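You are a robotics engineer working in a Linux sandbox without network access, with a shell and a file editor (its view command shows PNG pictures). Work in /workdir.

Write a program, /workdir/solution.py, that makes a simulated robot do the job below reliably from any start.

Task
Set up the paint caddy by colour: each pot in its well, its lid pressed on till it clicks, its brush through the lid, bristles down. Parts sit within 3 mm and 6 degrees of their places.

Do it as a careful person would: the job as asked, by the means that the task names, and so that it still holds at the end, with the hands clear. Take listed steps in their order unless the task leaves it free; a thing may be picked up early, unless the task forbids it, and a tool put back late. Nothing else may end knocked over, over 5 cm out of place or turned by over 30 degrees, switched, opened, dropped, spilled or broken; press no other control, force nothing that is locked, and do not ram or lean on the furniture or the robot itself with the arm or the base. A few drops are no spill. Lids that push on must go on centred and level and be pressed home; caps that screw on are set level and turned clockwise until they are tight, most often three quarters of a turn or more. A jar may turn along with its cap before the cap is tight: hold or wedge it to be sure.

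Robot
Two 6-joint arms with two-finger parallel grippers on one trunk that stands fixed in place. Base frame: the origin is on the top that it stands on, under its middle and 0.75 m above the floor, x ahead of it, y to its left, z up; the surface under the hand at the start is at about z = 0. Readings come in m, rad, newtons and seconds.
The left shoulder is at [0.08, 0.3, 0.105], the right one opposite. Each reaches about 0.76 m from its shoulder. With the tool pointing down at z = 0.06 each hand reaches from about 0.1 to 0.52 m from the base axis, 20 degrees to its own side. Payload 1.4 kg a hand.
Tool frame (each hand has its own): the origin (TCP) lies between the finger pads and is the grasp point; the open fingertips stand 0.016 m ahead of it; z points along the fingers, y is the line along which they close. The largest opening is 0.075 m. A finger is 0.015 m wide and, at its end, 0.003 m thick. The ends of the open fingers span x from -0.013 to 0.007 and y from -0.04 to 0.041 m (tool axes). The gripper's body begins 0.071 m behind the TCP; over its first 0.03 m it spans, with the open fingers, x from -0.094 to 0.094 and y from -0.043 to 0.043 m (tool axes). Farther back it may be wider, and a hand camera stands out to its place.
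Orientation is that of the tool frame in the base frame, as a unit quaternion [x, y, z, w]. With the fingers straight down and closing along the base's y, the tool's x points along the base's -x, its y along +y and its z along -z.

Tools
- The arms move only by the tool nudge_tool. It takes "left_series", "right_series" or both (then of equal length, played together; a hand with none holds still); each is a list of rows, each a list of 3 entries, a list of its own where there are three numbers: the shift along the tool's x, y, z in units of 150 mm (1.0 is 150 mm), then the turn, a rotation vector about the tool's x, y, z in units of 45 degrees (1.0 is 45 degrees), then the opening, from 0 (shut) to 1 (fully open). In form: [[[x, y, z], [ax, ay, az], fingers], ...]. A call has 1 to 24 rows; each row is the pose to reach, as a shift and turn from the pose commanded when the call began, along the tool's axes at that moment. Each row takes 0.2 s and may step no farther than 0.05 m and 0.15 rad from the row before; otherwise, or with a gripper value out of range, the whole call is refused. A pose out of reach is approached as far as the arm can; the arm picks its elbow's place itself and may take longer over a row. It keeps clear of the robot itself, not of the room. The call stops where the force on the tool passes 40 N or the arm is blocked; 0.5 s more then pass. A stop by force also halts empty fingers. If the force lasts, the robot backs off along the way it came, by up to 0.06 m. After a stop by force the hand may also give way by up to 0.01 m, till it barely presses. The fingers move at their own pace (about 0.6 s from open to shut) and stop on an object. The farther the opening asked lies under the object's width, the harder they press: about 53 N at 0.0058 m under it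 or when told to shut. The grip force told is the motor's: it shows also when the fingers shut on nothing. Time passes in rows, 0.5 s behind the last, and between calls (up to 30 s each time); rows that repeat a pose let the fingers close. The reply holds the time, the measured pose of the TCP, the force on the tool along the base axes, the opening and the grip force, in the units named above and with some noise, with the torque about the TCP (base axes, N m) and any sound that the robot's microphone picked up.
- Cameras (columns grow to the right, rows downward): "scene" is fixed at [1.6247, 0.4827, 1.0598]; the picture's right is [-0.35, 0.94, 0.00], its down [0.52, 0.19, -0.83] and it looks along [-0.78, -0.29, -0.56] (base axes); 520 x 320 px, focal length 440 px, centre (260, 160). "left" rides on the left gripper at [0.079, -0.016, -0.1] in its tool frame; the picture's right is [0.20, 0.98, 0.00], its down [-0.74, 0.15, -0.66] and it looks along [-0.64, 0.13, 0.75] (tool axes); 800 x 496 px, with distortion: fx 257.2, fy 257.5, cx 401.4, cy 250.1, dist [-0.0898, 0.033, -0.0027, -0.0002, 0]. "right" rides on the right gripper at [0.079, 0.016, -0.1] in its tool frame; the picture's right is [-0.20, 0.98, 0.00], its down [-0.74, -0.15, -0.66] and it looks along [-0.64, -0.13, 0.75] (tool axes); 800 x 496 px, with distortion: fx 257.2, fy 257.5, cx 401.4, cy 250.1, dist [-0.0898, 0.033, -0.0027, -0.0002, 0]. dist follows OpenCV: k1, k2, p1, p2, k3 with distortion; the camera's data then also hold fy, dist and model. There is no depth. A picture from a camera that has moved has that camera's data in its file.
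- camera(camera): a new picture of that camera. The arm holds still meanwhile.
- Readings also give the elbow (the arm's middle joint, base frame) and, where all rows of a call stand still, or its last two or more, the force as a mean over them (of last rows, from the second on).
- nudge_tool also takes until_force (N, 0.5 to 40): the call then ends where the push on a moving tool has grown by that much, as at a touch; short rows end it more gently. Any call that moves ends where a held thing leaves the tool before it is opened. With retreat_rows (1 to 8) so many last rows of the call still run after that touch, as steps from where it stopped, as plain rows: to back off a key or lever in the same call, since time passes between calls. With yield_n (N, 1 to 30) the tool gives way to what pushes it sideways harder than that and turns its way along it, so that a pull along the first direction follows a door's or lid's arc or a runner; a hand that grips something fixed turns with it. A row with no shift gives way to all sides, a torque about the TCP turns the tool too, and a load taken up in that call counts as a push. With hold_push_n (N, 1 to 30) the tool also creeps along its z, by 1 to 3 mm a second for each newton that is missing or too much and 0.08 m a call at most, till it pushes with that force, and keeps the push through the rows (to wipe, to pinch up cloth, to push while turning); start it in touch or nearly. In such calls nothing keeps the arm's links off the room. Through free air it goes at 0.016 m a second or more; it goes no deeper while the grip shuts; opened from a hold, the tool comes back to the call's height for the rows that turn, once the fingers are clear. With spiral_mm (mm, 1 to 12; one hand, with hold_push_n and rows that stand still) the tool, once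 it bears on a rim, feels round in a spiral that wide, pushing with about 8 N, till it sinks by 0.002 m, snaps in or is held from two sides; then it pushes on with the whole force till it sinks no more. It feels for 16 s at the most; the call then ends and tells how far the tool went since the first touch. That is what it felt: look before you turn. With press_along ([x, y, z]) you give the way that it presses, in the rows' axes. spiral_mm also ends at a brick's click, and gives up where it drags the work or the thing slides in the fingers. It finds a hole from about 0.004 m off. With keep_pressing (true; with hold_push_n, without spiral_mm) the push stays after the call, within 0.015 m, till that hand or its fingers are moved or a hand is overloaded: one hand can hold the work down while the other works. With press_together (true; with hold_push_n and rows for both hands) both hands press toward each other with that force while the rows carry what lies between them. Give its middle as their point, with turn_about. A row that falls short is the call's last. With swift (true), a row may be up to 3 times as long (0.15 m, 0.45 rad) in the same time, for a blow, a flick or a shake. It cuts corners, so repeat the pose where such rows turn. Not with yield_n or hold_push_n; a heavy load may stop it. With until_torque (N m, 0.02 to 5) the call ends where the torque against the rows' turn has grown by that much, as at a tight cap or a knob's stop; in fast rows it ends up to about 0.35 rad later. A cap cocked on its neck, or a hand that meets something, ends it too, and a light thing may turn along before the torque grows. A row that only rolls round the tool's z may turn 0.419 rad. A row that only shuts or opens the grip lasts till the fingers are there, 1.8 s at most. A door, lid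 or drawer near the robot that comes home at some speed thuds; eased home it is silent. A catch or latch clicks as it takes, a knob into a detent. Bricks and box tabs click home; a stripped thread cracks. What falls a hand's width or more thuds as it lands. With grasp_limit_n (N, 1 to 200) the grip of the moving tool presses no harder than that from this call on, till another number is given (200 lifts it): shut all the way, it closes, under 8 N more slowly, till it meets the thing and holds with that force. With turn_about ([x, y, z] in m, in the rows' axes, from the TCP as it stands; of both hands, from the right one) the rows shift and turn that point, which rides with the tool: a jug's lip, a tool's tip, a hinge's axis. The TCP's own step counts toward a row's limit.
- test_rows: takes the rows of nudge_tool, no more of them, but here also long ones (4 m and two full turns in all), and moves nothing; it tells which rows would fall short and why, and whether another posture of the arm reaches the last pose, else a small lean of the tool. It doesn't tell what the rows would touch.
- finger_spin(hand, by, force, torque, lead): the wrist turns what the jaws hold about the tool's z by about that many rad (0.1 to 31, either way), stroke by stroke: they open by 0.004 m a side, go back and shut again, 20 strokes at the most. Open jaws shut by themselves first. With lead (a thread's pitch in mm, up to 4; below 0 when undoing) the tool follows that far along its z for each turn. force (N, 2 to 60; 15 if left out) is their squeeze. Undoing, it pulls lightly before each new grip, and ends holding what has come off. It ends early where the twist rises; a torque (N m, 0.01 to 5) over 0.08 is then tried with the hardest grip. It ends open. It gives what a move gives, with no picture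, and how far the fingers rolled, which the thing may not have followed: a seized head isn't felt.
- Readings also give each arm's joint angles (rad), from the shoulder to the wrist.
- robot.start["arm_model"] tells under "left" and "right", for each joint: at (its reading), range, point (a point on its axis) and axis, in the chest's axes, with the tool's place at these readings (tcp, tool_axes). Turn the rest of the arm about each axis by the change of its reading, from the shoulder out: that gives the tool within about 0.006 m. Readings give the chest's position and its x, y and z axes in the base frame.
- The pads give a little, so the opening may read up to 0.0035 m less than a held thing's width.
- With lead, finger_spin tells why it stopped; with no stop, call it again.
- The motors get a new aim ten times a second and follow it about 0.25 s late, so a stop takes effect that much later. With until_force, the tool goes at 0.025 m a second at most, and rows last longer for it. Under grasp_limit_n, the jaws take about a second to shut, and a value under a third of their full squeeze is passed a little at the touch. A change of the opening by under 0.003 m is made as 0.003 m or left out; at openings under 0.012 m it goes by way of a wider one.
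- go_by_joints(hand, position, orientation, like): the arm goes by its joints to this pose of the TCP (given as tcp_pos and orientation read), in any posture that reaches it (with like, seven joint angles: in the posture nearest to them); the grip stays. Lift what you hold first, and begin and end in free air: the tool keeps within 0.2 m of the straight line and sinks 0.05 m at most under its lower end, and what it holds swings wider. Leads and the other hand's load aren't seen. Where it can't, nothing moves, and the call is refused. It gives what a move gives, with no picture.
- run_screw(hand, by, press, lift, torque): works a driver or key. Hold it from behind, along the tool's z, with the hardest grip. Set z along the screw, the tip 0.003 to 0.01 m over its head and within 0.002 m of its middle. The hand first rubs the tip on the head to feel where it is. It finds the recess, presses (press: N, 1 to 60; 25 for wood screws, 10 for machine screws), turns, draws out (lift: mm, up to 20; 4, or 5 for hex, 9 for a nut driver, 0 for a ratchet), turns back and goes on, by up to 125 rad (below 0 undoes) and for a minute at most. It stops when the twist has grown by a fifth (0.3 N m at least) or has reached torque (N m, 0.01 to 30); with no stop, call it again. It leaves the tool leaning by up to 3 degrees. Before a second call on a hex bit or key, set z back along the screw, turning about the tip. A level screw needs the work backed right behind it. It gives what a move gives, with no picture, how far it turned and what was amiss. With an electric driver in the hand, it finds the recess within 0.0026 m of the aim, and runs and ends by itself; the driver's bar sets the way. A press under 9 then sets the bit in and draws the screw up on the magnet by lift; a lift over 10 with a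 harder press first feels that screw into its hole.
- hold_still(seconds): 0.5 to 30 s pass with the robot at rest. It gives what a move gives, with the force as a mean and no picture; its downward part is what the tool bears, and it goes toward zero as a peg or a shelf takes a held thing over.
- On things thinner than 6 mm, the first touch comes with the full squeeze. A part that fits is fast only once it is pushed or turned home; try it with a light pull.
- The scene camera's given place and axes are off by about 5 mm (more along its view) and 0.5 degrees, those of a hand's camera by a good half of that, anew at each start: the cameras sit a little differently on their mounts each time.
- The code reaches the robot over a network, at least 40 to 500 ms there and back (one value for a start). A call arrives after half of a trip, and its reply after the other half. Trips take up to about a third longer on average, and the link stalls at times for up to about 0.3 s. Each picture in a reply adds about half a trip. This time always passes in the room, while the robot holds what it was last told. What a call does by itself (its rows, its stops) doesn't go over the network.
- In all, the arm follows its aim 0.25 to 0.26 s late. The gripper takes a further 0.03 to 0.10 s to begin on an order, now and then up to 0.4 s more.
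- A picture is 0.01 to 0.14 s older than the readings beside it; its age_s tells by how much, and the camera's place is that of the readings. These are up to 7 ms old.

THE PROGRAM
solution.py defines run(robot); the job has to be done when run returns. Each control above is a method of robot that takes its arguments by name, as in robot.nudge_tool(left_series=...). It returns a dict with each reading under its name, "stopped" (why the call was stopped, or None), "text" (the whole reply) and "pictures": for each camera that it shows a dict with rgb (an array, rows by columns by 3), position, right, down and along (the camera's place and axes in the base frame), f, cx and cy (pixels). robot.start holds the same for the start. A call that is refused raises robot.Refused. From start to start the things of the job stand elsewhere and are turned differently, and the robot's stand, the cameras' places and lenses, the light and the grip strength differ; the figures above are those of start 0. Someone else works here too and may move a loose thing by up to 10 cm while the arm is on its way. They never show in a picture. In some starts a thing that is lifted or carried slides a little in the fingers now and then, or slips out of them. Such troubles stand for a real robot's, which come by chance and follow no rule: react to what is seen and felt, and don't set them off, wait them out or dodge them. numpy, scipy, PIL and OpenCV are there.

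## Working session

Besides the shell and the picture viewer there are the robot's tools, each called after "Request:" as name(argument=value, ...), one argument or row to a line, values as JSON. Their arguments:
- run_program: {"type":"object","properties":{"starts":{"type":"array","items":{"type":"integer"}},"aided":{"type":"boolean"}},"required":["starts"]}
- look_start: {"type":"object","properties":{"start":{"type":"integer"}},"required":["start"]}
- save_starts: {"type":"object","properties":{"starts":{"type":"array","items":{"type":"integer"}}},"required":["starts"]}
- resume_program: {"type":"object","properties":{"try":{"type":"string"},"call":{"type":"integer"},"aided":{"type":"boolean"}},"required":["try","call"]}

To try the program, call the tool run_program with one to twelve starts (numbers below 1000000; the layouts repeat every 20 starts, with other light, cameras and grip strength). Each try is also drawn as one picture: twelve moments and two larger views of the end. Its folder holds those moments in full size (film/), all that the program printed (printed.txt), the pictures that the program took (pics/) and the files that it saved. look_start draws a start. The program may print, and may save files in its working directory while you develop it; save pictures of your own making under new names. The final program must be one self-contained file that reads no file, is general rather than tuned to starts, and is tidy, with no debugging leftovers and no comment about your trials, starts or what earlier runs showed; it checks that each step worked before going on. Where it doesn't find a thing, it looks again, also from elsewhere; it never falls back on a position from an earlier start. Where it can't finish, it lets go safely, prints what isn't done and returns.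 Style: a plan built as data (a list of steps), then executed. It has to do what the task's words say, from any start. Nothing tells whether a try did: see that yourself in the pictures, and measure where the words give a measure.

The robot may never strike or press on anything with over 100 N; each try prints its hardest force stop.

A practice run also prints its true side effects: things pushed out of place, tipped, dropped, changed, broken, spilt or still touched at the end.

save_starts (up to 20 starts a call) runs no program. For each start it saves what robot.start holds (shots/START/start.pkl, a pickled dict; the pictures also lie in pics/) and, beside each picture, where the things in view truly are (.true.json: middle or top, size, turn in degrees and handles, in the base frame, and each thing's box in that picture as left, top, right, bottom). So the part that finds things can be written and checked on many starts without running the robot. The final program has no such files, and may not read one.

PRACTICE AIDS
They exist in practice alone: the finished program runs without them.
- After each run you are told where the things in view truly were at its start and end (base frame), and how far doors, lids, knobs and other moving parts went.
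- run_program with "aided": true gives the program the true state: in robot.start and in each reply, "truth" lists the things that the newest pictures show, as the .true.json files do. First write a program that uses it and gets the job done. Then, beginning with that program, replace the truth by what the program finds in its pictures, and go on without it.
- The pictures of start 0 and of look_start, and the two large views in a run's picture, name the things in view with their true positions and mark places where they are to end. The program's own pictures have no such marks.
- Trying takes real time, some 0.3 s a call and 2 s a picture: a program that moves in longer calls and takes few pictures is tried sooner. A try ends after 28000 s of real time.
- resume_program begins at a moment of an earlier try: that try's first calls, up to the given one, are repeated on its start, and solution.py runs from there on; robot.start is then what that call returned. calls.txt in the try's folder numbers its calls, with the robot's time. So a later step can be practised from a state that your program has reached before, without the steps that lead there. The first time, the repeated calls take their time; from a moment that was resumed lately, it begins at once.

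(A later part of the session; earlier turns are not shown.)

```bash
cd /workdir; cat src/c_arm.py
```

```text
# ---------------------------------------------------------------- the arms

class Arm:
    """One arm: its kinematics, what has been learnt of its errors, and its moves.

    The robot reads and is commanded in poses that are off by some degrees; true(joints) is the corrected pose.
    """

    JOINTS = [0, 1, 3, 4, 5, 6]
    TRAVEL = np.array([0.4, 0.35, 0.25, 0.2, 0.2, 0.1])  # metres that a radian of each joint counts for
    STIFFNESS = np.array([80, 80, 80, 40, 10, 10])  # N m a radian
    # Joint offsets, sag of three joints, turn and shift of the tool, shift of the base.
    ERROR_SPREAD = np.array([0.02] + [0.04] * 5 + [0.05] * 3 + [0.01] * 3 + [0.003] * 3 + [0.002] * 3)

    def __init__(self, robot, name):
        self.robot, self.name = robot, name
        model, chest = robot.start["arm_model"][name], np.array(robot.start["chest position"])
        self.zero, self.limits, self.points, axes = (
            np.array(model[key], float)[self.JOINTS] for key in ("at", "range", "point", "axis"))
        self.points, self.axes = self.points + chest, unit(axes)
        self.tool = pose(model["tcp"] + chest, Rotation.from_matrix(np.transpose(model["tool_axes"])).as_matrix())
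        wrist = self.points[5] + self.axes[5] * dot(self.points[4] - self.points[5], self.axes[5])
        self.wrist = carry(inverse(self.tool), wrist[None])
        self.links = np.linalg.norm(np.diff(np.vstack([self.points[1:4], wrist]), axis=0), axis=1)
        self.angles_at_zero = self.angles(self.tool)
        self.signs = np.sign(np.diag(self.angles(self.chain(self.zero + 0.01 * np.eye(6))[0]) - self.angles_at_zero))
        self.side = np.sign(self.points[0, 1])
        self.errors, self.offset, self.sightings = np.zeros(len(self.ERROR_SPREAD)), np.eye(4), []
        self.held, self.in_hand, self.grip, self.clicks = None, None, FULL_OPENING, 0
        self.note(robot.start)
        self.command, self.in_step = self.reading, False
        picture = robot.start["pictures"][name]
        axes = np.transpose([picture["right"], picture["down"], picture["along"]])
        self.mount = inverse(self.reading) @ pose(picture["position"], Rotation.from_matrix(axes).as_matrix())

    def chain(self, joints):
        """The tool's pose and the joints' places."""
        frame, places = np.eye(4), []
        for k, (point, axis) in enumerate(zip(self.points, self.axes)):
            spin = turn(np.multiply.outer(joints[..., k] - self.zero[k], axis))
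            frame = frame @ pose(point - spin @ point, spin)
            places.append(carry(frame, point[None])[..., 0, :])
        return frame @ self.tool, np.stack(places, -2)

    def angles(self, frames):
        """The joints' angles but for their zeros and signs; NaN out of reach."""
        wrist = carry(frames, self.wrist)[..., 0, :] - self.points[0]
        heading = np.arctan2(wrist[..., 1], wrist[..., 0])
        axes = turn(np.multiply.outer(-heading, UP)) @ frames[..., :3, :3]
        pitch = np.arctan2(axes[..., 0, 2], -axes[..., 2, 2]) - np.pi / 2
        shoulder = self.points[1] - self.points[0]
        out = np.hypot(wrist[..., 0], wrist[..., 1]) - np.hypot(*shoulder[:2]) - self.links[2] * np.cos(pitch)
        up = wrist[..., 2] - shoulder[2] - self.links[2] * np.sin(pitch)
        upper, fore = self.links[:2]
        cosine = (out ** 2 + up ** 2 - upper ** 2 - fore ** 2) / (2 * upper * fore)
        bend = np.arccos(np.where(np.abs(cosine) < 1, cosine, np.nan))
        rise = np.arctan2(up, out) + np.arctan2(fore * np.sin(bend), upper + fore * np.cos(bend))
        hinge = np.stack([np.sin(pitch), 0 * pitch, -np.cos(pitch)], -1)
        roll = np.arctan2(dot(hinge, axes[..., 1]), dot(hinge, axes[..., 0]))
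        return np.stack([heading, rise, bend, pitch - rise + bend, np.arcsin(axes[..., 1, 2]), roll], -1)

    def joints_for(self, readings):
        return self.zero + self.signs * (self.angles(readings) - self.angles_at_zero)

    def modelled(self, joints, errors):
        tool, places = self.chain(joints)
        middle = (tool[..., None, :3, 3] + places[..., 3:4, :]) / 2
        lever = np.linalg.norm(middle[..., :2] - self.points[0, :2], axis=-1) - np.linalg.norm(
            places[..., 1:4, :2] - self.points[0, :2], axis=-1)
        joints = joints + errors[:6]
        joints[..., 1:4] += errors[6:9] * lever
        return pose(errors[15:]) @ self.chain(joints)[0] @ pose(errors[12:15], turn(errors[9:12]))

    def misses(self, errors, caddy):
        """How badly these errors explain the sightings of the caddy."""
        joints, eyes, seen, weights = (np.array(part) for part in zip(*self.sightings))
        expected = eyes @ inverse(self.modelled(joints, errors) @ self.mount) @ caddy
        return np.r_[np.ravel(weights @ step_to(expected, seen)[..., None]), errors / self.ERROR_SPREAD]

    def true(self, joints):
        return self.offset @ self.modelled(joints, self.errors)

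    def solve(self, goals, margin=0.1):
        """The joints that truly bring the tool to the goals, and whether they keep clear of their limits."""
        readings, lost = goals, False
        for _ in range(4):
            joints = self.joints_for(readings)
            lost = np.isnan(joints).any(-1)
            joints = np.where(lost[..., None], self.zero, joints)
            better = readings @ inverse(self.true(joints)) @ goals
            readings = np.where(lost[..., None, None], readings, better)
        room = np.minimum(joints - self.limits[:, 0], self.limits[:, 1] - joints).min(-1)
        return joints, ~lost & (room > margin) & (self.bend(joints) > 0.15 + 2 * margin)

    def bend(self, joints):
        """How far the elbow is from straight."""
        return (joints[..., 2] - self.zero[2]) * self.signs[2] + self.angles_at_zero[2]

    def balls(self, joints, opening, loaded=True):
        """Centres and radii of balls that fill the hand with its load and, after them, the arm."""
        camera = self.mount[:3, 3] + (0.003, 0, -0.003)
        boom = np.linspace((-0.01, 0, -0.11), camera, 7)
        balls = [(FINGER_BALLS + [0, opening / 2, 0, 0]) * [1, side, 1, 1] for side in (-1, 1)]
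        balls += [BODY_BALLS, np.c_[boom, [0.009] * 6 + [0.018]]]
        if self.held and loaded:
            load = self.held.balls()
            balls.append(np.c_[carry(self.in_hand, load[:, :3]), load[:, 3]])
        balls = np.vstack(balls)
        places = self.chain(joints + self.errors[:6])[1]
        share = np.linspace(0, 1, 7)[:, None]
        links = [places[:, k, None] * (1 - share) + places[:, k + 1, None] * share for k in (1, 2)]
        centres = np.concatenate([carry(self.true(joints), balls[:, :3]), *links, places[:, 4:5]], 1)
        return centres, np.r_[balls[:, 3], [0.036] * 14, 0.04]

    def clearance(self, joints, opening, solids, floor, loaded=True):
        """The least distance from the solids, the floor and the arm's own root, for each row of joints."""
        centres, radii = self.balls(joints, opening, loaded)
        hand, root = centres[:, :-15], centres[:, -15:-8]
        own = np.linalg.norm(hand[:, :, None] - root[:, None], axis=-1).min(2) - 0.04
        foot = np.hypot(np.linalg.norm(hand[..., :2] - self.points[0, :2], axis=-1),
                        np.maximum(hand[..., 2] - self.points[1, 2], 0)) - 0.055
        near = np.minimum(np.minimum(own, foot), hand[..., 2] - floor) - radii[:-15]
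        return np.minimum(near.min(1), (solids.distance(centres) - radii).min(1))

    def note(self, reply):
        rotation = Rotation.from_quat(reply[f"{self.name}_orientation"]).as_matrix()
        self.reading = pose(reply[f"{self.name}_tcp_pos"], rotation)
        self.joints = self.joints_for(self.reading)
        if np.isnan(self.joints).any():
            self.joints = np.array(reply[f"{self.name}_joint angles"])[self.JOINTS]
        self.opening = reply[f"{self.name}_finger_gap"]
        self.force = np.array(reply[f"{self.name}_ft_force"])
        self.clicks += any(sound in str(reply.get("heard")) for sound in ("snap", "click"))

    @property
    def here(self):
        return self.true(self.joints)

    def play(self, commands):
        """Go through poses in the robot's own terms."""
        while len(commands):
            part, commands = np.array(commands[:24]), commands[24:]
            steps = step_to(inverse(self.command) @ part, np.eye(4))
            rows = [[(s[3:] / 0.15).tolist(), (s[:3] / (np.pi / 4)).tolist(), self.grip / FULL_OPENING] for s in steps]
            reply = self.robot.nudge_tool(**{f"{self.name}_series": rows})
            self.note(reply)
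            self.command = part[-1]
            if reply["stopped"] or "out of reach" in reply["text"]:
                self.command, self.in_step = self.reading, False
                raise Trouble(f"the {self.name} arm was stopped: {reply['stopped'] or 'out of reach'}")

    def aim(self, command, pace=0.015):
        """Move the command in a straight line."""
        step = step_to(command, self.command)
        count = int(np.ceil(max(np.linalg.norm(step[3:]) / pace, np.linalg.norm(step[:3]) / 0.08, 1e-9)))
        self.play(moved(self.command, np.outer(np.arange(1, count + 1) / count, step)))

    def joints_at(self, goal):
        joints, reachable = self.solve(goal, margin=0.0)
        if not reachable:
            raise Trouble(f"the {self.name} arm can't reach")
        return joints

    def glide(self, goal):
        """Move straight to a true pose, give or take the lag of the joints."""
        self.aim(self.chain(self.joints_at(goal))[0])

    def levers(self, point):
        """How a point of the hand moves with each joint."""
        places = carry(self.true(self.joints + 1e-4 * np.eye(7, 6)), point[None])[:, 0]
        return (places[:6] - places[6]) / 1e-4

    def creep(self, goal, point=UP * 0, aside=(0, 0)):
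        """Take a short step to a true pose, keeping the lag of the joints so that it cancels.

        On the way a point of the hand is shifted aside, without the shoulder, which sticks the most.
        """
        step = self.joints_at(goal) - self.joints
        step[[0, 2, 3]] += np.linalg.solve(self.levers(point)[[0, 2, 3]].T, (*aside, 0))
        lag = self.joints_for(self.command) - self.joints
        lag[(lag * step < 0) & (np.abs(step) > (0.001, 0.004, 0.004, 0.004, 0.004, 0.004))] = 0
        self.aim(self.chain(self.joints + lag + step)[0], pace=0.012)

    def press(self, point, force):
        """Push a point of the hand straight down: aim each springy joint as far beyond its place as that takes."""
        self.aim(self.chain(self.joints - force * self.levers(point)[:, 2] / self.STIFFNESS)[0], pace=0.006)

    def follow(self, route):
        """Go through the joint angles of a route, easing in and out at each of them."""
        if not self.in_step:
            orientation = Rotation.from_matrix(self.reading[:3, :3]).as_quat()
            self.command, self.in_step = self.reading, True
            self.note(self.robot.go_by_joints(hand=self.name, position=self.command[:3, 3].tolist(),
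                                              orientation=orientation.tolist()))
        commands = []
        for start, end in zip(route, route[1:]):
            poses = self.chain(np.linspace(start, end, 21))[0]
            steps = step_to(poses[1:], poses[:-1])
            need = max(np.linalg.norm(steps[:, 3:], axis=1).max() / 0.026,
                       np.linalg.norm(steps[:, :3], axis=1).max() / 0.08)
            share = np.linspace(0, 1, int(20 * need) + 3)[1:]
            share = share - 0.5 * np.sin(2 * np.pi * share) / (2 * np.pi)
            commands += list(self.chain(start + np.outer(share, end - start))[0])
        self.play(commands + commands[-1:])

        self.grip = opening
        self.play([self.command])

    def postures(self, azimuths, radii, heights, turns, tilts):
        """The reachable ones of all such postures; angles are in degrees and count toward the other arm."""
        azimuth, radius, height, swing, tilt = np.array(list(itertools.product(azimuths, radii, heights, turns, tilts))).T
        azimuth, yaw = -self.side * np.radians([azimuth, azimuth + swing])
        places = np.c_[self.points[0, :2] + radius[:, None] * np.c_[np.cos(azimuth), np.sin(azimuth)], height]
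        joints, reachable = self.solve(pose(places, pointing(yaw, np.radians(tilt))))
        return joints[reachable]

    def sees(self, joints, points):
        """Which of the points lie in the clear part of the picture, for each row of joints."""
        local = carry(inverse(self.true(joints) @ self.mount), points)
        x, y = local[..., 0] / local[..., 2], local[..., 1] / local[..., 2]
        ahead = (local[..., 2] > 0) & (np.linalg.norm(local, axis=-1) < SIGHT)
        return ahead & (np.abs(x) < 1.1) & (y > -0.8) & (y < -0.15)

    def rate(self, tools, lift, opening, solids):
        """The cost of working at each of the tool poses, coming from and leaving to lift above it."""
        joints, reachable = self.solve(backed(tools[..., None, :, :], np.linspace(0, lift, 4)))
        reachable = reachable.all(-1)
        costs, joints = np.full(reachable.shape, np.inf), joints[reachable]
        if len(joints):
            room = self.clearance(joints.reshape(-1, 6), opening, solids, MAT - 0.012, False).reshape(-1, 4).min(1)
            wrist = joints[:, 0, 4:] - self.limits[4:].mean(1)
            end = np.minimum(joints - self.limits[:, 0], self.limits[:, 1] - joints).min((1, 2))
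            bend = self.bend(joints).min(1)
            strain = dot(wrist, wrist * (2.0, 0.4)) + 0.05 / end + 0.3 / bend ** 2
            costs[reachable] = np.where(room > 0.004, 0.04 / np.clip(room, 0.004, 0.02) + strain, np.inf)
        return costs

    def route(self, goal, solids, floor):
        """Joint angles to go through on a clear way to the goal."""
        def room(joints):
            return self.clearance(joints, max(self.opening, self.grip), solids, floor)

        def clear(a, b):
            length = distance(*self.true(np.array([a, b]))[:, :3, 3]) + 0.1 * np.abs(b - a).max()
            joints = np.linspace(a, b, int(length / 0.014) + 3)
            from_ends = distance(self.true(joints)[:, None, :3, 3], self.true(ends)[:, :3, 3])
            return (room(joints) > np.minimum((at_ends + 0.15 * from_ends).min(1), 0.018)).all()

        ends = np.array([self.joints, goal])
        at_ends = np.minimum(room(ends), 0.018) - 0.003
        if clear(*ends):
            return ends
        random = np.random.default_rng(0)
        for scatter in (0.15, 0.3, 0.5):
            vias = ends[0] + np.outer(random.uniform(-0.2, 1.2, 500).clip(0, 1), ends[1] - ends[0])
            vias += scatter * random.normal(size=vias.shape) * (0.7, 1, 1, 1, 0.5, 0.5)
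            vias = vias[((vias > self.limits[:, 0] + 0.1) & (vias < self.limits[:, 1] - 0.1)).all(1)]
            vias = vias[self.bend(vias) > 0.35]
            nodes = np.vstack([ends, vias[room(vias) > 0.022][:90]])
            costs = distance(nodes[:, None] * self.TRAVEL, nodes * self.TRAVEL) + 0.05
            checked = set()
            for _ in range(250):
                lengths, onward = dijkstra(costs, indices=1, return_predecessors=True)
                if np.isinf(lengths[0]):
                    break
                path = [0]
                while path[-1] != 1:
                    path.append(onward[path[-1]])
                for a, b in zip(path, path[1:]):
                    if (a, b) not in checked and not clear(nodes[a], nodes[b]):
                        costs[a, b] = costs[b, a] = 0
                        break
                    checked.add((a, b))
                else:
                    return nodes[path]
        raise Trouble(f"no clear way for the {self.name} arm")
```

```bash
cd /workdir; cat src/c2_table.py
```

```text
# ---------------------------------------------------------------- the table

class Table:
    """What is known of the caddy and the parts, and how pictures add to it."""

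    def __init__(self):
        self.caddy, self.layout, self.sleeves = None, None, {}
        self.parts = {(kind, colour): Thing(kind, colour) for kind in KINDS for colour in COLOURS}

    def rings(self, caddy, layout=None):
        return [Thing("ring", colour, caddy @ pose(well)) for colour, well in zip(layout or self.layout, WELLS)]

    def seat(self, thing):
        """Where the foot of a part belongs."""
        well = carry(self.caddy, WELLS)[self.layout.index(thing.colour)]
        return np.r_[well[:2], SEAT[thing.kind]]

    def solids(self, *without):
        solids = [POLE] if self.caddy is None else [POLE, (raised(self.caddy, -CADDY_HALF[2]), CADDY_HALF, False)]
        things = [*self.parts.values(), *self.sleeves.values()]
        return Solids(solids + [t.solid() for t in things if t.frame is not None and t not in without])

    def spot_caddy(self, view):
        """The caddy's pose as the picture has it, found from nothing but the rings' colours."""
        for discs in view.ring_grids()[:6]:
            layout, centres = [COLOURS[d[0]] for d in discs], np.array([d[1] for d in discs])
            if self.layout not in (None, layout):
                continue
            across = centres[3:].mean(0) - centres[:3].mean(0)
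            frame = pose(centres.mean(0), turn(UP * np.arctan2(across[1], across[0])))

            def misses(step):
                wells = carry(moved(frame, step), WELLS)
                return np.r_[np.ravel(view.pixels(wells) - view.pixels(centres)), 3 * step / LOOSE]

            frame = moved(frame, least_squares(misses, np.zeros(6), x_scale=LOOSE).x)
            fit = view.align(self.rings(frame, layout), frame, LOOSE, Solids([POLE]))
            dbg("spot", layout, desc(fit.motion @ frame), fit)
            if fit.good(0.7, 0.6) and lean(fit.motion @ frame) < 10:
                self.layout = layout
                return fit.motion @ frame
        return None

    def sight(self, arm, joints, view, guess):
        """Note where the picture has the caddy, as evidence of the arm's errors."""
        solids = self.solids() if guess is self.caddy else Solids([POLE])
        fit = view.align(self.rings(guess), guess, LOOSE / 5, solids)
        dbg("sight", arm.name, fit, "off", mm(step_to(fit.motion @ guess, guess)))
        if not fit.good(0.7, 0.1):
            return False
        noise = fit.doubt + np.diag(SLACK ** 2)
        arm.sightings.append((joints, view.eye, fit.motion @ guess, np.linalg.cholesky(np.linalg.inv(noise)).T))
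        return True

    def calibrate(self, arms):
        """Fit the errors of the arms and the caddy's place to all sightings."""
        def caddy(values):
            return pose((*values[:2], CADDY_TOP), turn(UP * values[2]))

        def misses(values):
            return np.concatenate([arm.misses(errors, caddy(values))
                                   for arm, errors in zip(arms, np.split(values[3:], len(arms)))])

        start = np.r_[self.caddy[:2, 3], np.arctan2(self.caddy[1, 0], self.caddy[0, 0])]
        values = least_squares(misses, np.concatenate([start] + [arm.errors for arm in arms]), x_scale=0.01).x
        self.caddy = caddy(values)
        for arm, errors in zip(arms, np.split(values[3:], len(arms))):
            arm.errors = errors

    def anchor(self, arm, view):
        """Correct the arm's idea of its own pose by the rings in view."""
        if not self.sight(arm, arm.joints, view, self.caddy):
            return False
        arm.errors = least_squares(arm.misses, arm.errors, args=(self.caddy,), x_scale=0.01, loss="soft_l1").x
        view.eye = arm.here @ arm.mount
        fit = view.align(self.rings(self.caddy), arm.here, SLACK, self.solids(), (3, 3))
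        arm.offset = inverse(fit.motion)
        view.eye = arm.here @ arm.mount
        return True

    def hidden_below(self, kind, frame):
        """The height below which a part can't be seen where it is."""
        if kind != "brush" or lean(frame) > 20:
            return -1.0
        return (MOUTH["brush"] if self.on_caddy(frame[:3, 3]) else SLEEVE_TOP) + 0.004

    def on_caddy(self, points, margin=0.0):
        local = (points - self.caddy[:3, 3]) @ self.caddy[:3, :3]
        return (np.abs(local[..., :2]) < np.add(CADDY_HALF[:2], margin)).all(-1)

    def match(self, view, thing, frame, spread, windows=(10, 5, 3, 3)):
        """The part's pose in the picture, from a guess at it, and the fit."""
        probe = Thing(thing.kind, thing.colour, frame)
        above = self.hidden_below(thing.kind, frame)
        fit = view.align([probe], pose(probe.middle), spread, self.solids(thing), windows, above)
        return fit.motion @ frame, fit

    def locate(self, view, thing, guess):
        """Like match, but a part is taken to stand upright on the mat unless it plainly doesn't."""
        frame, fit = self.match(view, thing, guess, FREE)
        foot = Thing(thing.kind, frame=frame if fit.good() else guess).middle * (1, 1, 0) + MAT * UP
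        upright, check = self.match(view, thing, pose(foot), STANDING, (8, 4, 3))
        if fit.good(0.8) and (fit.matched > 1.12 * check.matched or not check.good()):
            return frame, fit
        return upright, check

    def search(self, views, thing, around, reach):
        """The pose of a part that stands on the mat within reach of a place, or None."""
        feet = spots(0.004, MAT).reshape(-1, 3)
        feet = feet[(distance(feet[:, :2], around[:2]) < reach) & ~self.on_caddy(feet, thing.radius - 0.006)]
        probes = [(0, 0, 0.11)] if thing.kind == "brush" else [(x, 0, thing.height / 2) for x in (-0.012, 0.012)]
        own = COLOURS.index(thing.colour)
        near = np.array([distance(feet, view.eye[:3, 3]) < SIGHT for view in views])
        likely = np.zeros_like(near)
        for view, close, hits in zip(views, near, likely):
            hits[close] = (view.label_at(view.pixels(feet[close, None] + probes)) == own).all(1)
        some, others = likely.any(0), self.solids(thing, *self.sleeves.values())
        some[some] = others.distance(feet[some] + UP * thing.height / 2) > thing.radius / 2
        if not some.any():
            return None
        frames, likely = pose(feet[some]), likely[:, some]
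        votes = np.zeros(likely.shape)
        for view, hits, row in zip(views, likely, votes):
            if hits.any():
                row[hits] = view.votes(thing.kind, thing.colour, frames[hits], self.hidden_below(thing.kind, frames[0]))
        score = votes.sum(0)
        for _ in range(3):
            best = score.argmax()
            foot = frames[best, :3, 3]
            if score[best] < 0.3:
                break
            worth = [votes[k, best] / distance(view.eye[:3, 3], foot) for k, view in enumerate(views)]
            frame, fit = self.locate(views[np.argmax(worth)], thing, frames[best])
            dbg("search", thing, mm(foot), votes[:, best], "->", desc(frame), fit)
            if fit.good(0.75, 0.6):
                return frame
            score[distance(frames[:, :3, 3], foot) < 0.02] = -np.inf
        return None

    def track(self, view, around, reach):
        """Check the loose parts within reach of a place against the picture; gives those that it shows."""
        loose, seen = [t for t in self.parts.values() if not (t.home or t.carried)], []
        for thing in loose:
            if thing.frame is not None and distance(thing.middle[:2], around[:2]) < reach:
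                frame, fit = self.locate(view, thing, thing.frame)
                if fit.good(0.7, 0.5):
                    self.record(thing, frame)
                    seen.append(thing)
                elif fit.coverage > 0.5 and fit.support < 0.4:
                    dbg("GONE", thing, fit)
                    thing.frame = None
        for thing in loose:
            if thing not in seen and (thing.frame is None or thing.kind != "brush"):
                frame = self.search([view], thing, around, reach)
                if frame is not None:
                    self.record(thing, frame)
                    seen.append(thing)
        return seen

    def record(self, thing, frame):
        if thing.last_seen is not None and distance(Thing(thing.kind, frame=frame).middle, thing.last_seen) > 0.008: dbg("MOVED", thing, mm(thing.last_seen), "->", desc(frame))  # dbg
        thing.frame = frame
        thing.last_seen = thing.middle
        if thing.kind == "brush" and lean(frame) < 6 and not self.on_caddy(thing.middle):
            self.sleeves[thing.colour] = Thing("sleeve", frame=pose((*thing.middle[:2], MAT)))

    def measure_load(self, arm, view):
        """Measure how the held part sits in the fingers; gives whether that worked."""
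        thing, pinch = arm.held, arm.here @ pose(PINCH)
        thing.frame = arm.here @ arm.in_hand
        for again in (False, True):
            if again:
                slips = np.array([(0, a, 0, x, 0, z) for a in np.arange(-0.9, 0.91, 0.06)
                                  for x in np.arange(-12, 13, 3) / 1000 for z in np.arange(-12, 25, 3) / 1000])
                frames = pinch @ moved(np.eye(4), slips) @ inverse(pinch) @ thing.frame
                thing.frame = frames[view.votes(thing.kind, thing.colour, frames).argmax()]
            fit = view.align([thing], pinch, PINCHED[thing.kind], Solids([POLE]))
            dbg("load", thing, fit, "swell %.2f" % getattr(view, "swell", 0), "slip", mm(step_to(inverse(pinch) @ fit.motion @ thing.frame @ inverse(arm.in_hand) @ pose(PINCH), np.eye(4))))
            if fit.good(0.7, 0.25):
                thing.frame = fit.motion @ thing.frame
                arm.in_hand = inverse(arm.here) @ thing.frame
                return True
        thing.frame = arm.here @ arm.in_hand
        return False
```

```bash
cd /workdir; cat src/d_job.py
```

```text
# ---------------------------------------------------------------- the job

class Job:
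    YAWS = np.radians(np.arange(-180, 180, 7.5))
    TILTS = np.radians(np.arange(5, 46, 5))

    def __init__(self, robot):
        self.robot, self.table = robot, Table()
        self.arms = [Arm(robot, name) for name in ("left", "right")]
        self.surveyed, self.mat, self.working, self.lookouts = False, None, None, {}
        for arm in self.arms:
            joints = arm.postures(range(-60, 101, 16), np.arange(0.14, 0.5, 0.05), [0.21], (-40, 0, 40), (14, 24, 34))
            self.lookouts[arm] = joints[arm.clearance(joints, FULL_OPENING, Solids([POLE]), 0.17) > 0.015]

    # Getting about and looking.

    def go(self, arm, joints):
        floor = MAT + size("pot" if self.surveyed else "brush")[1]
        arm.offset = np.eye(4)
        route = arm.route(joints, self.table.solids(arm.held), floor - 0.005)
        dbg("go", arm.name, len(route), mm(arm.true(route)[:, :3, 3]).round().tolist())
        arm.follow(route)

    def park(self, arm):
        self.go(arm, arm.postures([-25], [0.27], [0.21], [0], [22])[0])

    def travel(self, arm, joints):
        """Go there, with the other arm out of the way."""
        if self.working not in (None, arm):
            self.park(self.working)
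        self.working = arm
        self.go(arm, joints)

    def travel_to(self, arm, tool):
        arm.offset = np.eye(4)
        joints, reachable = arm.solve(tool, margin=0.03)
        if not reachable:
            raise Trouble(f"the {arm.name} arm can't reach")
        self.travel(arm, joints)

    def picture(self, arm):
        arm.offset = np.eye(4)
        return View(self.robot.camera(camera=arm.name)["pictures"][arm.name], arm.here @ arm.mount)

    def look(self, arm):
        """Take a picture, and correct the arm's idea of its pose by it."""
        view = self.picture(arm)
        view.cover_fingers(arm.mount, arm.opening + 0.002 * bool(arm.held))
        if arm.held:
            self.table.measure_load(arm, view)
        self.table.anchor(arm, view)
        dbg(later(view))
        return view

    def lookout(self, arms, points, used=()):
        """The arm and the posture that show the most of the points, unlike the postures used so far."""
        choices = []
        for arm in arms:
            joints = self.lookouts[arm]
            near = distance(arm.true(joints)[:, None, :3, 3], points)
            worth = (arm.sees(joints, points) * (1 - near)).sum(1)
            for old in used:
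                worth *= np.minimum(distance(joints, old) / 1.2, 1)
            choices.append((worth.max(), arm, joints[worth.argmax()]))
        return max(choices, key=lambda choice: choice[0])[1:]

    def survey(self):
        """Look the table over, calibrate both arms on the caddy, and find the parts."""
        table, shots = self.table, []

        def shoot(arm, joints):
            self.travel(arm, joints)
            shots.append((arm, arm.joints, self.picture(arm)))
            return shots[-1]

        def sight(arm, joints, view, trusting):
            view.eye = arm.true(joints) @ arm.mount
            view.cover_fingers(arm.mount, FULL_OPENING)
            guess = table.caddy if trusting else table.spot_caddy(view)
            if guess is not None and table.sight(arm, joints, view, guess):
                table.caddy = guess if table.caddy is None else table.caddy
                table.calibrate([a for a in self.arms if a.sightings])

        for arm in self.arms:
            heading = np.arctan2(-arm.here[1, 0], -arm.here[0, 0])
            arm.glide(pose((*arm.here[:2, 3], 0.21), pointing(heading, np.radians(26))))
        for arm in self.arms:
            unseen = spots(0.03, MAT).reshape(-1, 3)
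            unseen = unseen[(unseen[:, 1] * arm.side > -0.1) & (np.abs(distance(unseen, arm.points[0]) - 0.33) < 0.25)]
            tour = []
            for _ in range(3):
                tour.append(self.lookout([arm], unseen)[1])
                unseen = unseen[~arm.sees(tour[-1], unseen)]
            own = [shoot(arm, joints) for joints in sorted(tour, key=lambda joints: joints[0] * arm.side)]
            arm.mount = finger_mount([shot[2] for shot in own], arm.mount, FULL_OPENING)
            dbg("mount", mm(arm.mount[:3, 3]))
            for shot in own:
                sight(*shot, trusting=False)
        for arm in self.arms[::-1]:
            used = [shot[1] for shot in shots if shot[0] is arm]
            for count in range(7):
                if count >= 2 and len(arm.sightings) >= 3:
                    break
                wells = carry(pose((0.35, 0, CADDY_TOP)) if table.caddy is None else table.caddy, WELLS)
                used.append(self.lookout([arm], wells, used)[1])
                sight(*shoot(arm, used[-1]), trusting=bool(arm.sightings))
        if not all(arm.sightings for arm in self.arms):
            raise Trouble("the caddy wasn't found")
        for arm, joints, view in shots:
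            if not any(joints is sighting[0] for sighting in arm.sightings):
                sight(arm, joints, view, trusting=True)
        for arm, joints, view in shots:
            view.eye = arm.true(joints) @ arm.mount
        dbg("caddy", desc(table.caddy), table.layout, [mm(a.errors) for a in self.arms])
        for thing in table.parts.values():
            frame = table.search([shot[2] for shot in shots], thing, table.caddy[:3, 3], np.inf)
            if frame is not None:
                table.record(thing, frame)
        dbg([keep(shot[2]) for shot in shots])
        for thing in table.parts.values():
            self.find(thing)
        self.surveyed = True
        feet = [t.frame[:2, 3] for t in table.parts.values() if t.frame is not None and lean(t.frame) < 6]
        corners = carry(table.caddy, np.array([(x, y, 0) for x in (-1, 1) for y in (-1, 1)]) * CADDY_HALF)
        self.mat = cv2.convexHull(np.float32(feet + list(corners[:, :2])))

    def find(self, thing):
        """Look for a part whose place isn't known, from ever new places; gives whether it is known now."""
        used = []
        for reach in (0.12, 0.12, 0.2, 0.2, 0.35, 0.35):
            if thing.frame is not None:
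                break
            kin = [t.last_seen for t in self.table.parts.values() if t.kind == thing.kind and t.last_seen is not None]
            around = np.mean(kin or [self.table.caddy[:3, 3]], axis=0) if thing.last_seen is None else thing.last_seen
            points = spots(0.03, MAT).reshape(-1, 3)
            arm, joints = self.lookout(self.arms, points[distance(points[:, :2], around[:2]) < reach], used)
            used.append(joints)
            dbg("find", thing)
            self.travel(arm, joints)
            self.table.track(self.look(arm), around, reach + 0.05)
        return thing.frame is not None

    # Choosing how.

    def rate_grips(self, arm, thing, frame, lift):
        """The least cost for each tilt of gripping the part at this frame, and the yaw that gives it."""
        tools = frame @ grip_on(thing.kind, self.YAWS[None], self.TILTS[:, None])
        costs = arm.rate(tools, lift, GRIP_OPENING[thing.kind], self.table.solids(thing))
        return costs.min(1) + ((np.degrees(self.TILTS) - BEST_TILT[thing.kind]) / 18) ** 2, self.YAWS[costs.argmin(1)]

    def choose(self, thing):
        """The arm and grip for the part's next move, and where to; by way of the mat if no arm can do it all."""
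        seat = self.table.seat(thing)
        picks = {arm: self.rate_grips(arm, thing, thing.frame, LIFT) for arm in self.arms}
        puts = {arm: self.rate_grips(arm, thing, pose(seat), hover(thing, seat))[0] for arm in self.arms}
        choices = []

        def offer(arm, foot, costs, extra):
            total = picks[arm][0] + costs + extra
            k = total.argmin()
            choices.append((total[k], arm, grip_on(thing.kind, picks[arm][1][k], self.TILTS[k]), foot, k))

        for arm in self.arms:
            offer(arm, seat, puts[arm], 1.5 * (arm is not self.working))
        if min(choice[0] for choice in choices) > 22 and thing.kind != "brush":
            for first, second in itertools.product(self.arms, repeat=2):
                if np.isfinite(picks[first][0].min() + puts[second].min()):
                    for foot in self.free_spots(thing, first, second):
                        there = {arm: self.rate_grips(arm, thing, pose(foot), LIFT)[0] for arm in {first, second}}
                        offer(first, foot, there[first], (there[second] + puts[second]).min())
        cost, arm, grip, foot, k = min(choices, key=lambda choice: choice[0])
        dbg("choose", thing, desc(thing.frame), arm.name, "cost %.1f" % cost, "tilt", np.degrees(self.TILTS[k]).round(), "yaw", np.degrees(picks[arm][1][k]).round(), "relay" if foot is not seat else "", mm(foot))
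        if np.isinf(cost):
            raise Trouble("no arm can move it from where it is")
        return arm, grip, foot

    def free_spots(self, thing, *arms):
        """A few free places on the mat, the nearest to the arms first."""
        feet = spots(0.015, MAT).reshape(-1, 3)
        feet = feet[[cv2.pointPolygonTest(self.mat, (x, y), True) > 0 for x, y, _ in feet.tolist()]]
        feet = feet[self.table.solids().distance(feet + 0.01 * UP) > thing.radius + 0.016]
        reach = np.max([np.abs(distance(feet, arm.points[0]) - 0.33) for arm in arms], axis=0)
        chosen = []
        for foot in feet[reach.argsort()]:
            if len(chosen) < 10 and all(distance(foot, other) > 0.035 for other in chosen):
                chosen.append(foot)
        return chosen

    # Handling.

    def lower(self, arm, goal, point, entry, tolerance, stride):
        """Lower the tool onto a goal pose, keeping a point of the hand on its plumb line.

        From entry above the goal on, it may meet something; gives how far above the goal it ends.
        """
        def off():
            return carry(arm.here, point[None])[0] - carry(goal, point[None])[0]

        def sink(height):
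            arm.creep(raised(arm.here, height - off()[2]), point, -off()[:2])
            dbg("   sink %.1f" % mm(height), mm(off()), mm(step_to(arm.here, goal)[:3]), arm.force)

        if off()[2] > entry + 0.032:
            arm.glide(raised(goal, entry + 0.024))
            dbg("   glide", mm(off()), mm(step_to(arm.here, goal)[:3]), arm.force)
        for _ in range(8):
            gap, askew = off()[2] - entry, np.linalg.norm(step_to(goal, arm.here)[:3])
            if gap < 0.002 or (gap < 0.008 and np.linalg.norm(off()[:2]) < tolerance):
                break
            if gap > 0.012 and askew > 0.01:
                arm.creep(raised(goal, entry + gap - 0.006))
                dbg("   turn", mm(off()), mm(step_to(arm.here, goal)[:3]), arm.force)
            else:
                sink(entry + max(0.55 * gap, 0.0015))
        free = arm.force[2]
        for _ in range(int(entry / stride) + 6):
            if off()[2] < 0.0012 or arm.force[2] > free + TOUCH:
                break
            sink(max(off()[2] - stride, 0))
        return off()[2]

    def pick(self, arm, thing, grip):
        entry = thing.height - GRIP_HEIGHT[thing.kind] + 0.009
        planned, arm.grip = thing.frame @ grip, GRIP_OPENING[thing.kind]
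        self.travel_to(arm, raised(planned, entry + 0.028))
        if thing not in self.table.track(self.look(arm), thing.middle, 0.13):
            thing.frame = None
            raise Trouble("it isn't where it was")
        tool = thing.frame @ grip
        change = step_to(tool, planned)
        dbg("pick", thing, desc(thing.frame), "change", mm(change), "hand off", mm(step_to(arm.here, tool)))
        room = arm.clearance(arm.solve(tool[None])[0], arm.grip, self.table.solids(thing), 0.0)[0]
        if np.linalg.norm(change[3:]) > 0.015 or np.linalg.norm(change[:3]) > 0.15 or room < 0.002:
            raise Trouble("things have moved")
        if self.lower(arm, tool, PINCH, entry, 0.002, 0.012) > 0.004:
            raise Trouble("the fingers met something")
        in_hand = inverse(arm.here) @ thing.frame
        arm.set_grip(0.0)
        axis = unit(in_hand[:3, 2] * (1, 0, 1))
        held_at = carry(in_hand, UP[None] * GRIP_HEIGHT[thing.kind])[0] * (1, 0, 1)
        arm.in_hand = standing(held_at - axis * GRIP_HEIGHT[thing.kind], axis)
        arm.held, thing.carried = thing, True
        self.check_grip(arm)
        arm.glide(raised(arm.here, LIFT))
        self.check_grip(arm)

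    def check_grip(self, arm):
        dbg("gap %.1f" % mm(arm.opening))
        if not -0.006 < arm.opening - 2 * arm.held.radius < 0.003:
            raise Trouble("it isn't in the fingers")

    def line_up(self, arm, foot):
        """Bring the held part upright above its place; gives the frame that it is to have there, and the picture."""
        thing = arm.held
        lift = hover(thing, foot)
        for _ in range(3):
            frames = pose(foot, turn(np.outer(self.YAWS, UP)))
            costs = arm.rate(frames @ inverse(arm.in_hand), lift, GRIP_OPENING[thing.kind], self.table.solids(thing))
            if np.isinf(costs.min()):
                raise Trouble("it can't be put there as it is held")
            frame, before = frames[costs.argmin()], arm.in_hand
            self.travel_to(arm, raised(frame, lift) @ inverse(before))
            self.check_grip(arm)
            view = self.look(arm)
            change = step_to(arm.in_hand, before)
            if arm.in_hand is not before and np.linalg.norm(change[:3]) < 0.1 and np.linalg.norm(change[3:]) < 0.012:
                break
        dbg("hover", desc(pose(-foot) @ arm.here @ arm.in_hand), truth(thing))
        return frame, view

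    def put(self, arm, foot):
        thing = arm.held
        frame, view = self.line_up(arm, foot)
        if thing.kind == "lid":
            pot = self.table.parts["pot", thing.colour]
            seen, fit = self.table.match(view, pot, pose(self.table.seat(pot)), SEATED, (6, 3, 3))
            dbg("pot", desc(pose(-self.table.seat(pot)) @ seen), fit, "before", desc(pose(-self.table.seat(pot)) @ pot.frame), truth(pot))
            frame[:2, 3] = pot.frame[:2, 3]
            dbg(checkpoint(self, arm=arm, frame=frame, view=view))
        self.insert(arm, frame)

    def insert(self, arm, frame):
        thing, foot = arm.held, frame[:3, 3]
        entry = mouth(thing, foot) - foot[2]
        stride = {"pot": 0.006, "lid": 0.004, "brush": 0.008}[thing.kind]
        left = self.lower(arm, frame @ inverse(arm.in_hand), arm.in_hand[:3, 3], entry, 0.0006, stride)
        dbg("left %.1f" % mm(left))
        if thing.kind == "lid":
            point = carry(arm.in_hand, UP[None] * thing.height)[0]
            for force in (8, 16, 24, 32):
                arm.press(point, force)
                dbg("press", force, desc(pose(-foot) @ arm.here @ arm.in_hand), arm.force, arm.clicks)
            arm.press(point, 2)
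            dbg("eased", desc(pose(-foot) @ arm.here @ arm.in_hand), arm.force)
        thing.frame = arm.here @ arm.in_hand
        self.let_go(arm)
        view = self.look(arm)
        for spread in (FREE, SEATED):
            seen, fit = self.table.match(view, thing, pose(foot), spread, (6, 3, 3))
            dbg("placed", thing, desc(pose(-self.table.seat(thing)) @ seen), fit, truth(thing))
        thing.frame = seen if fit.good() else pose(foot)

    def let_go(self, arm):
        thing, arm.held = arm.held, None
        arm.set_grip(GRIP_OPENING[thing.kind])
        thing.carried = False
        arm.glide(raised(arm.here, thing.height - GRIP_HEIGHT[thing.kind] + 0.04))

    def set_up(self, kind, colour):
        thing = self.table.parts[kind, colour]
        for _ in range(4):
            if thing.home or not self.find(thing):
                return
            try:
                arm, grip, foot = self.choose(thing)
                self.pick(arm, thing, grip)
                self.put(arm, foot)
                thing.home = foot[2] > MAT
                thing.last_seen = thing.middle
                dbg(checkpoint(self))
            except Trouble as trouble:
                dbg("TROUBLE", thing, trouble)
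                if self.working.held:
                    raise
                self.working.glide(raised(self.working.here, 0.03))


def mouth(thing, foot):
    return MOUTH[thing.kind] if foot[2] > MAT else MAT


def hover(thing, foot):
    """How far above its place a part is brought before it is lowered."""
    return HOVER[thing.kind] - foot[2]


ONLY = None  # dbg


def run(robot):
    job = Job(robot)
    job.survey()
    plan = [(kind, colour) for kind in KINDS for colour in COLOURS]
    if ONLY: plan = [p for p in plan if p[1] in ONLY]  # dbg
    for kind, colour in plan:
        job.set_up(kind, colour)
    job.park(job.working)
```

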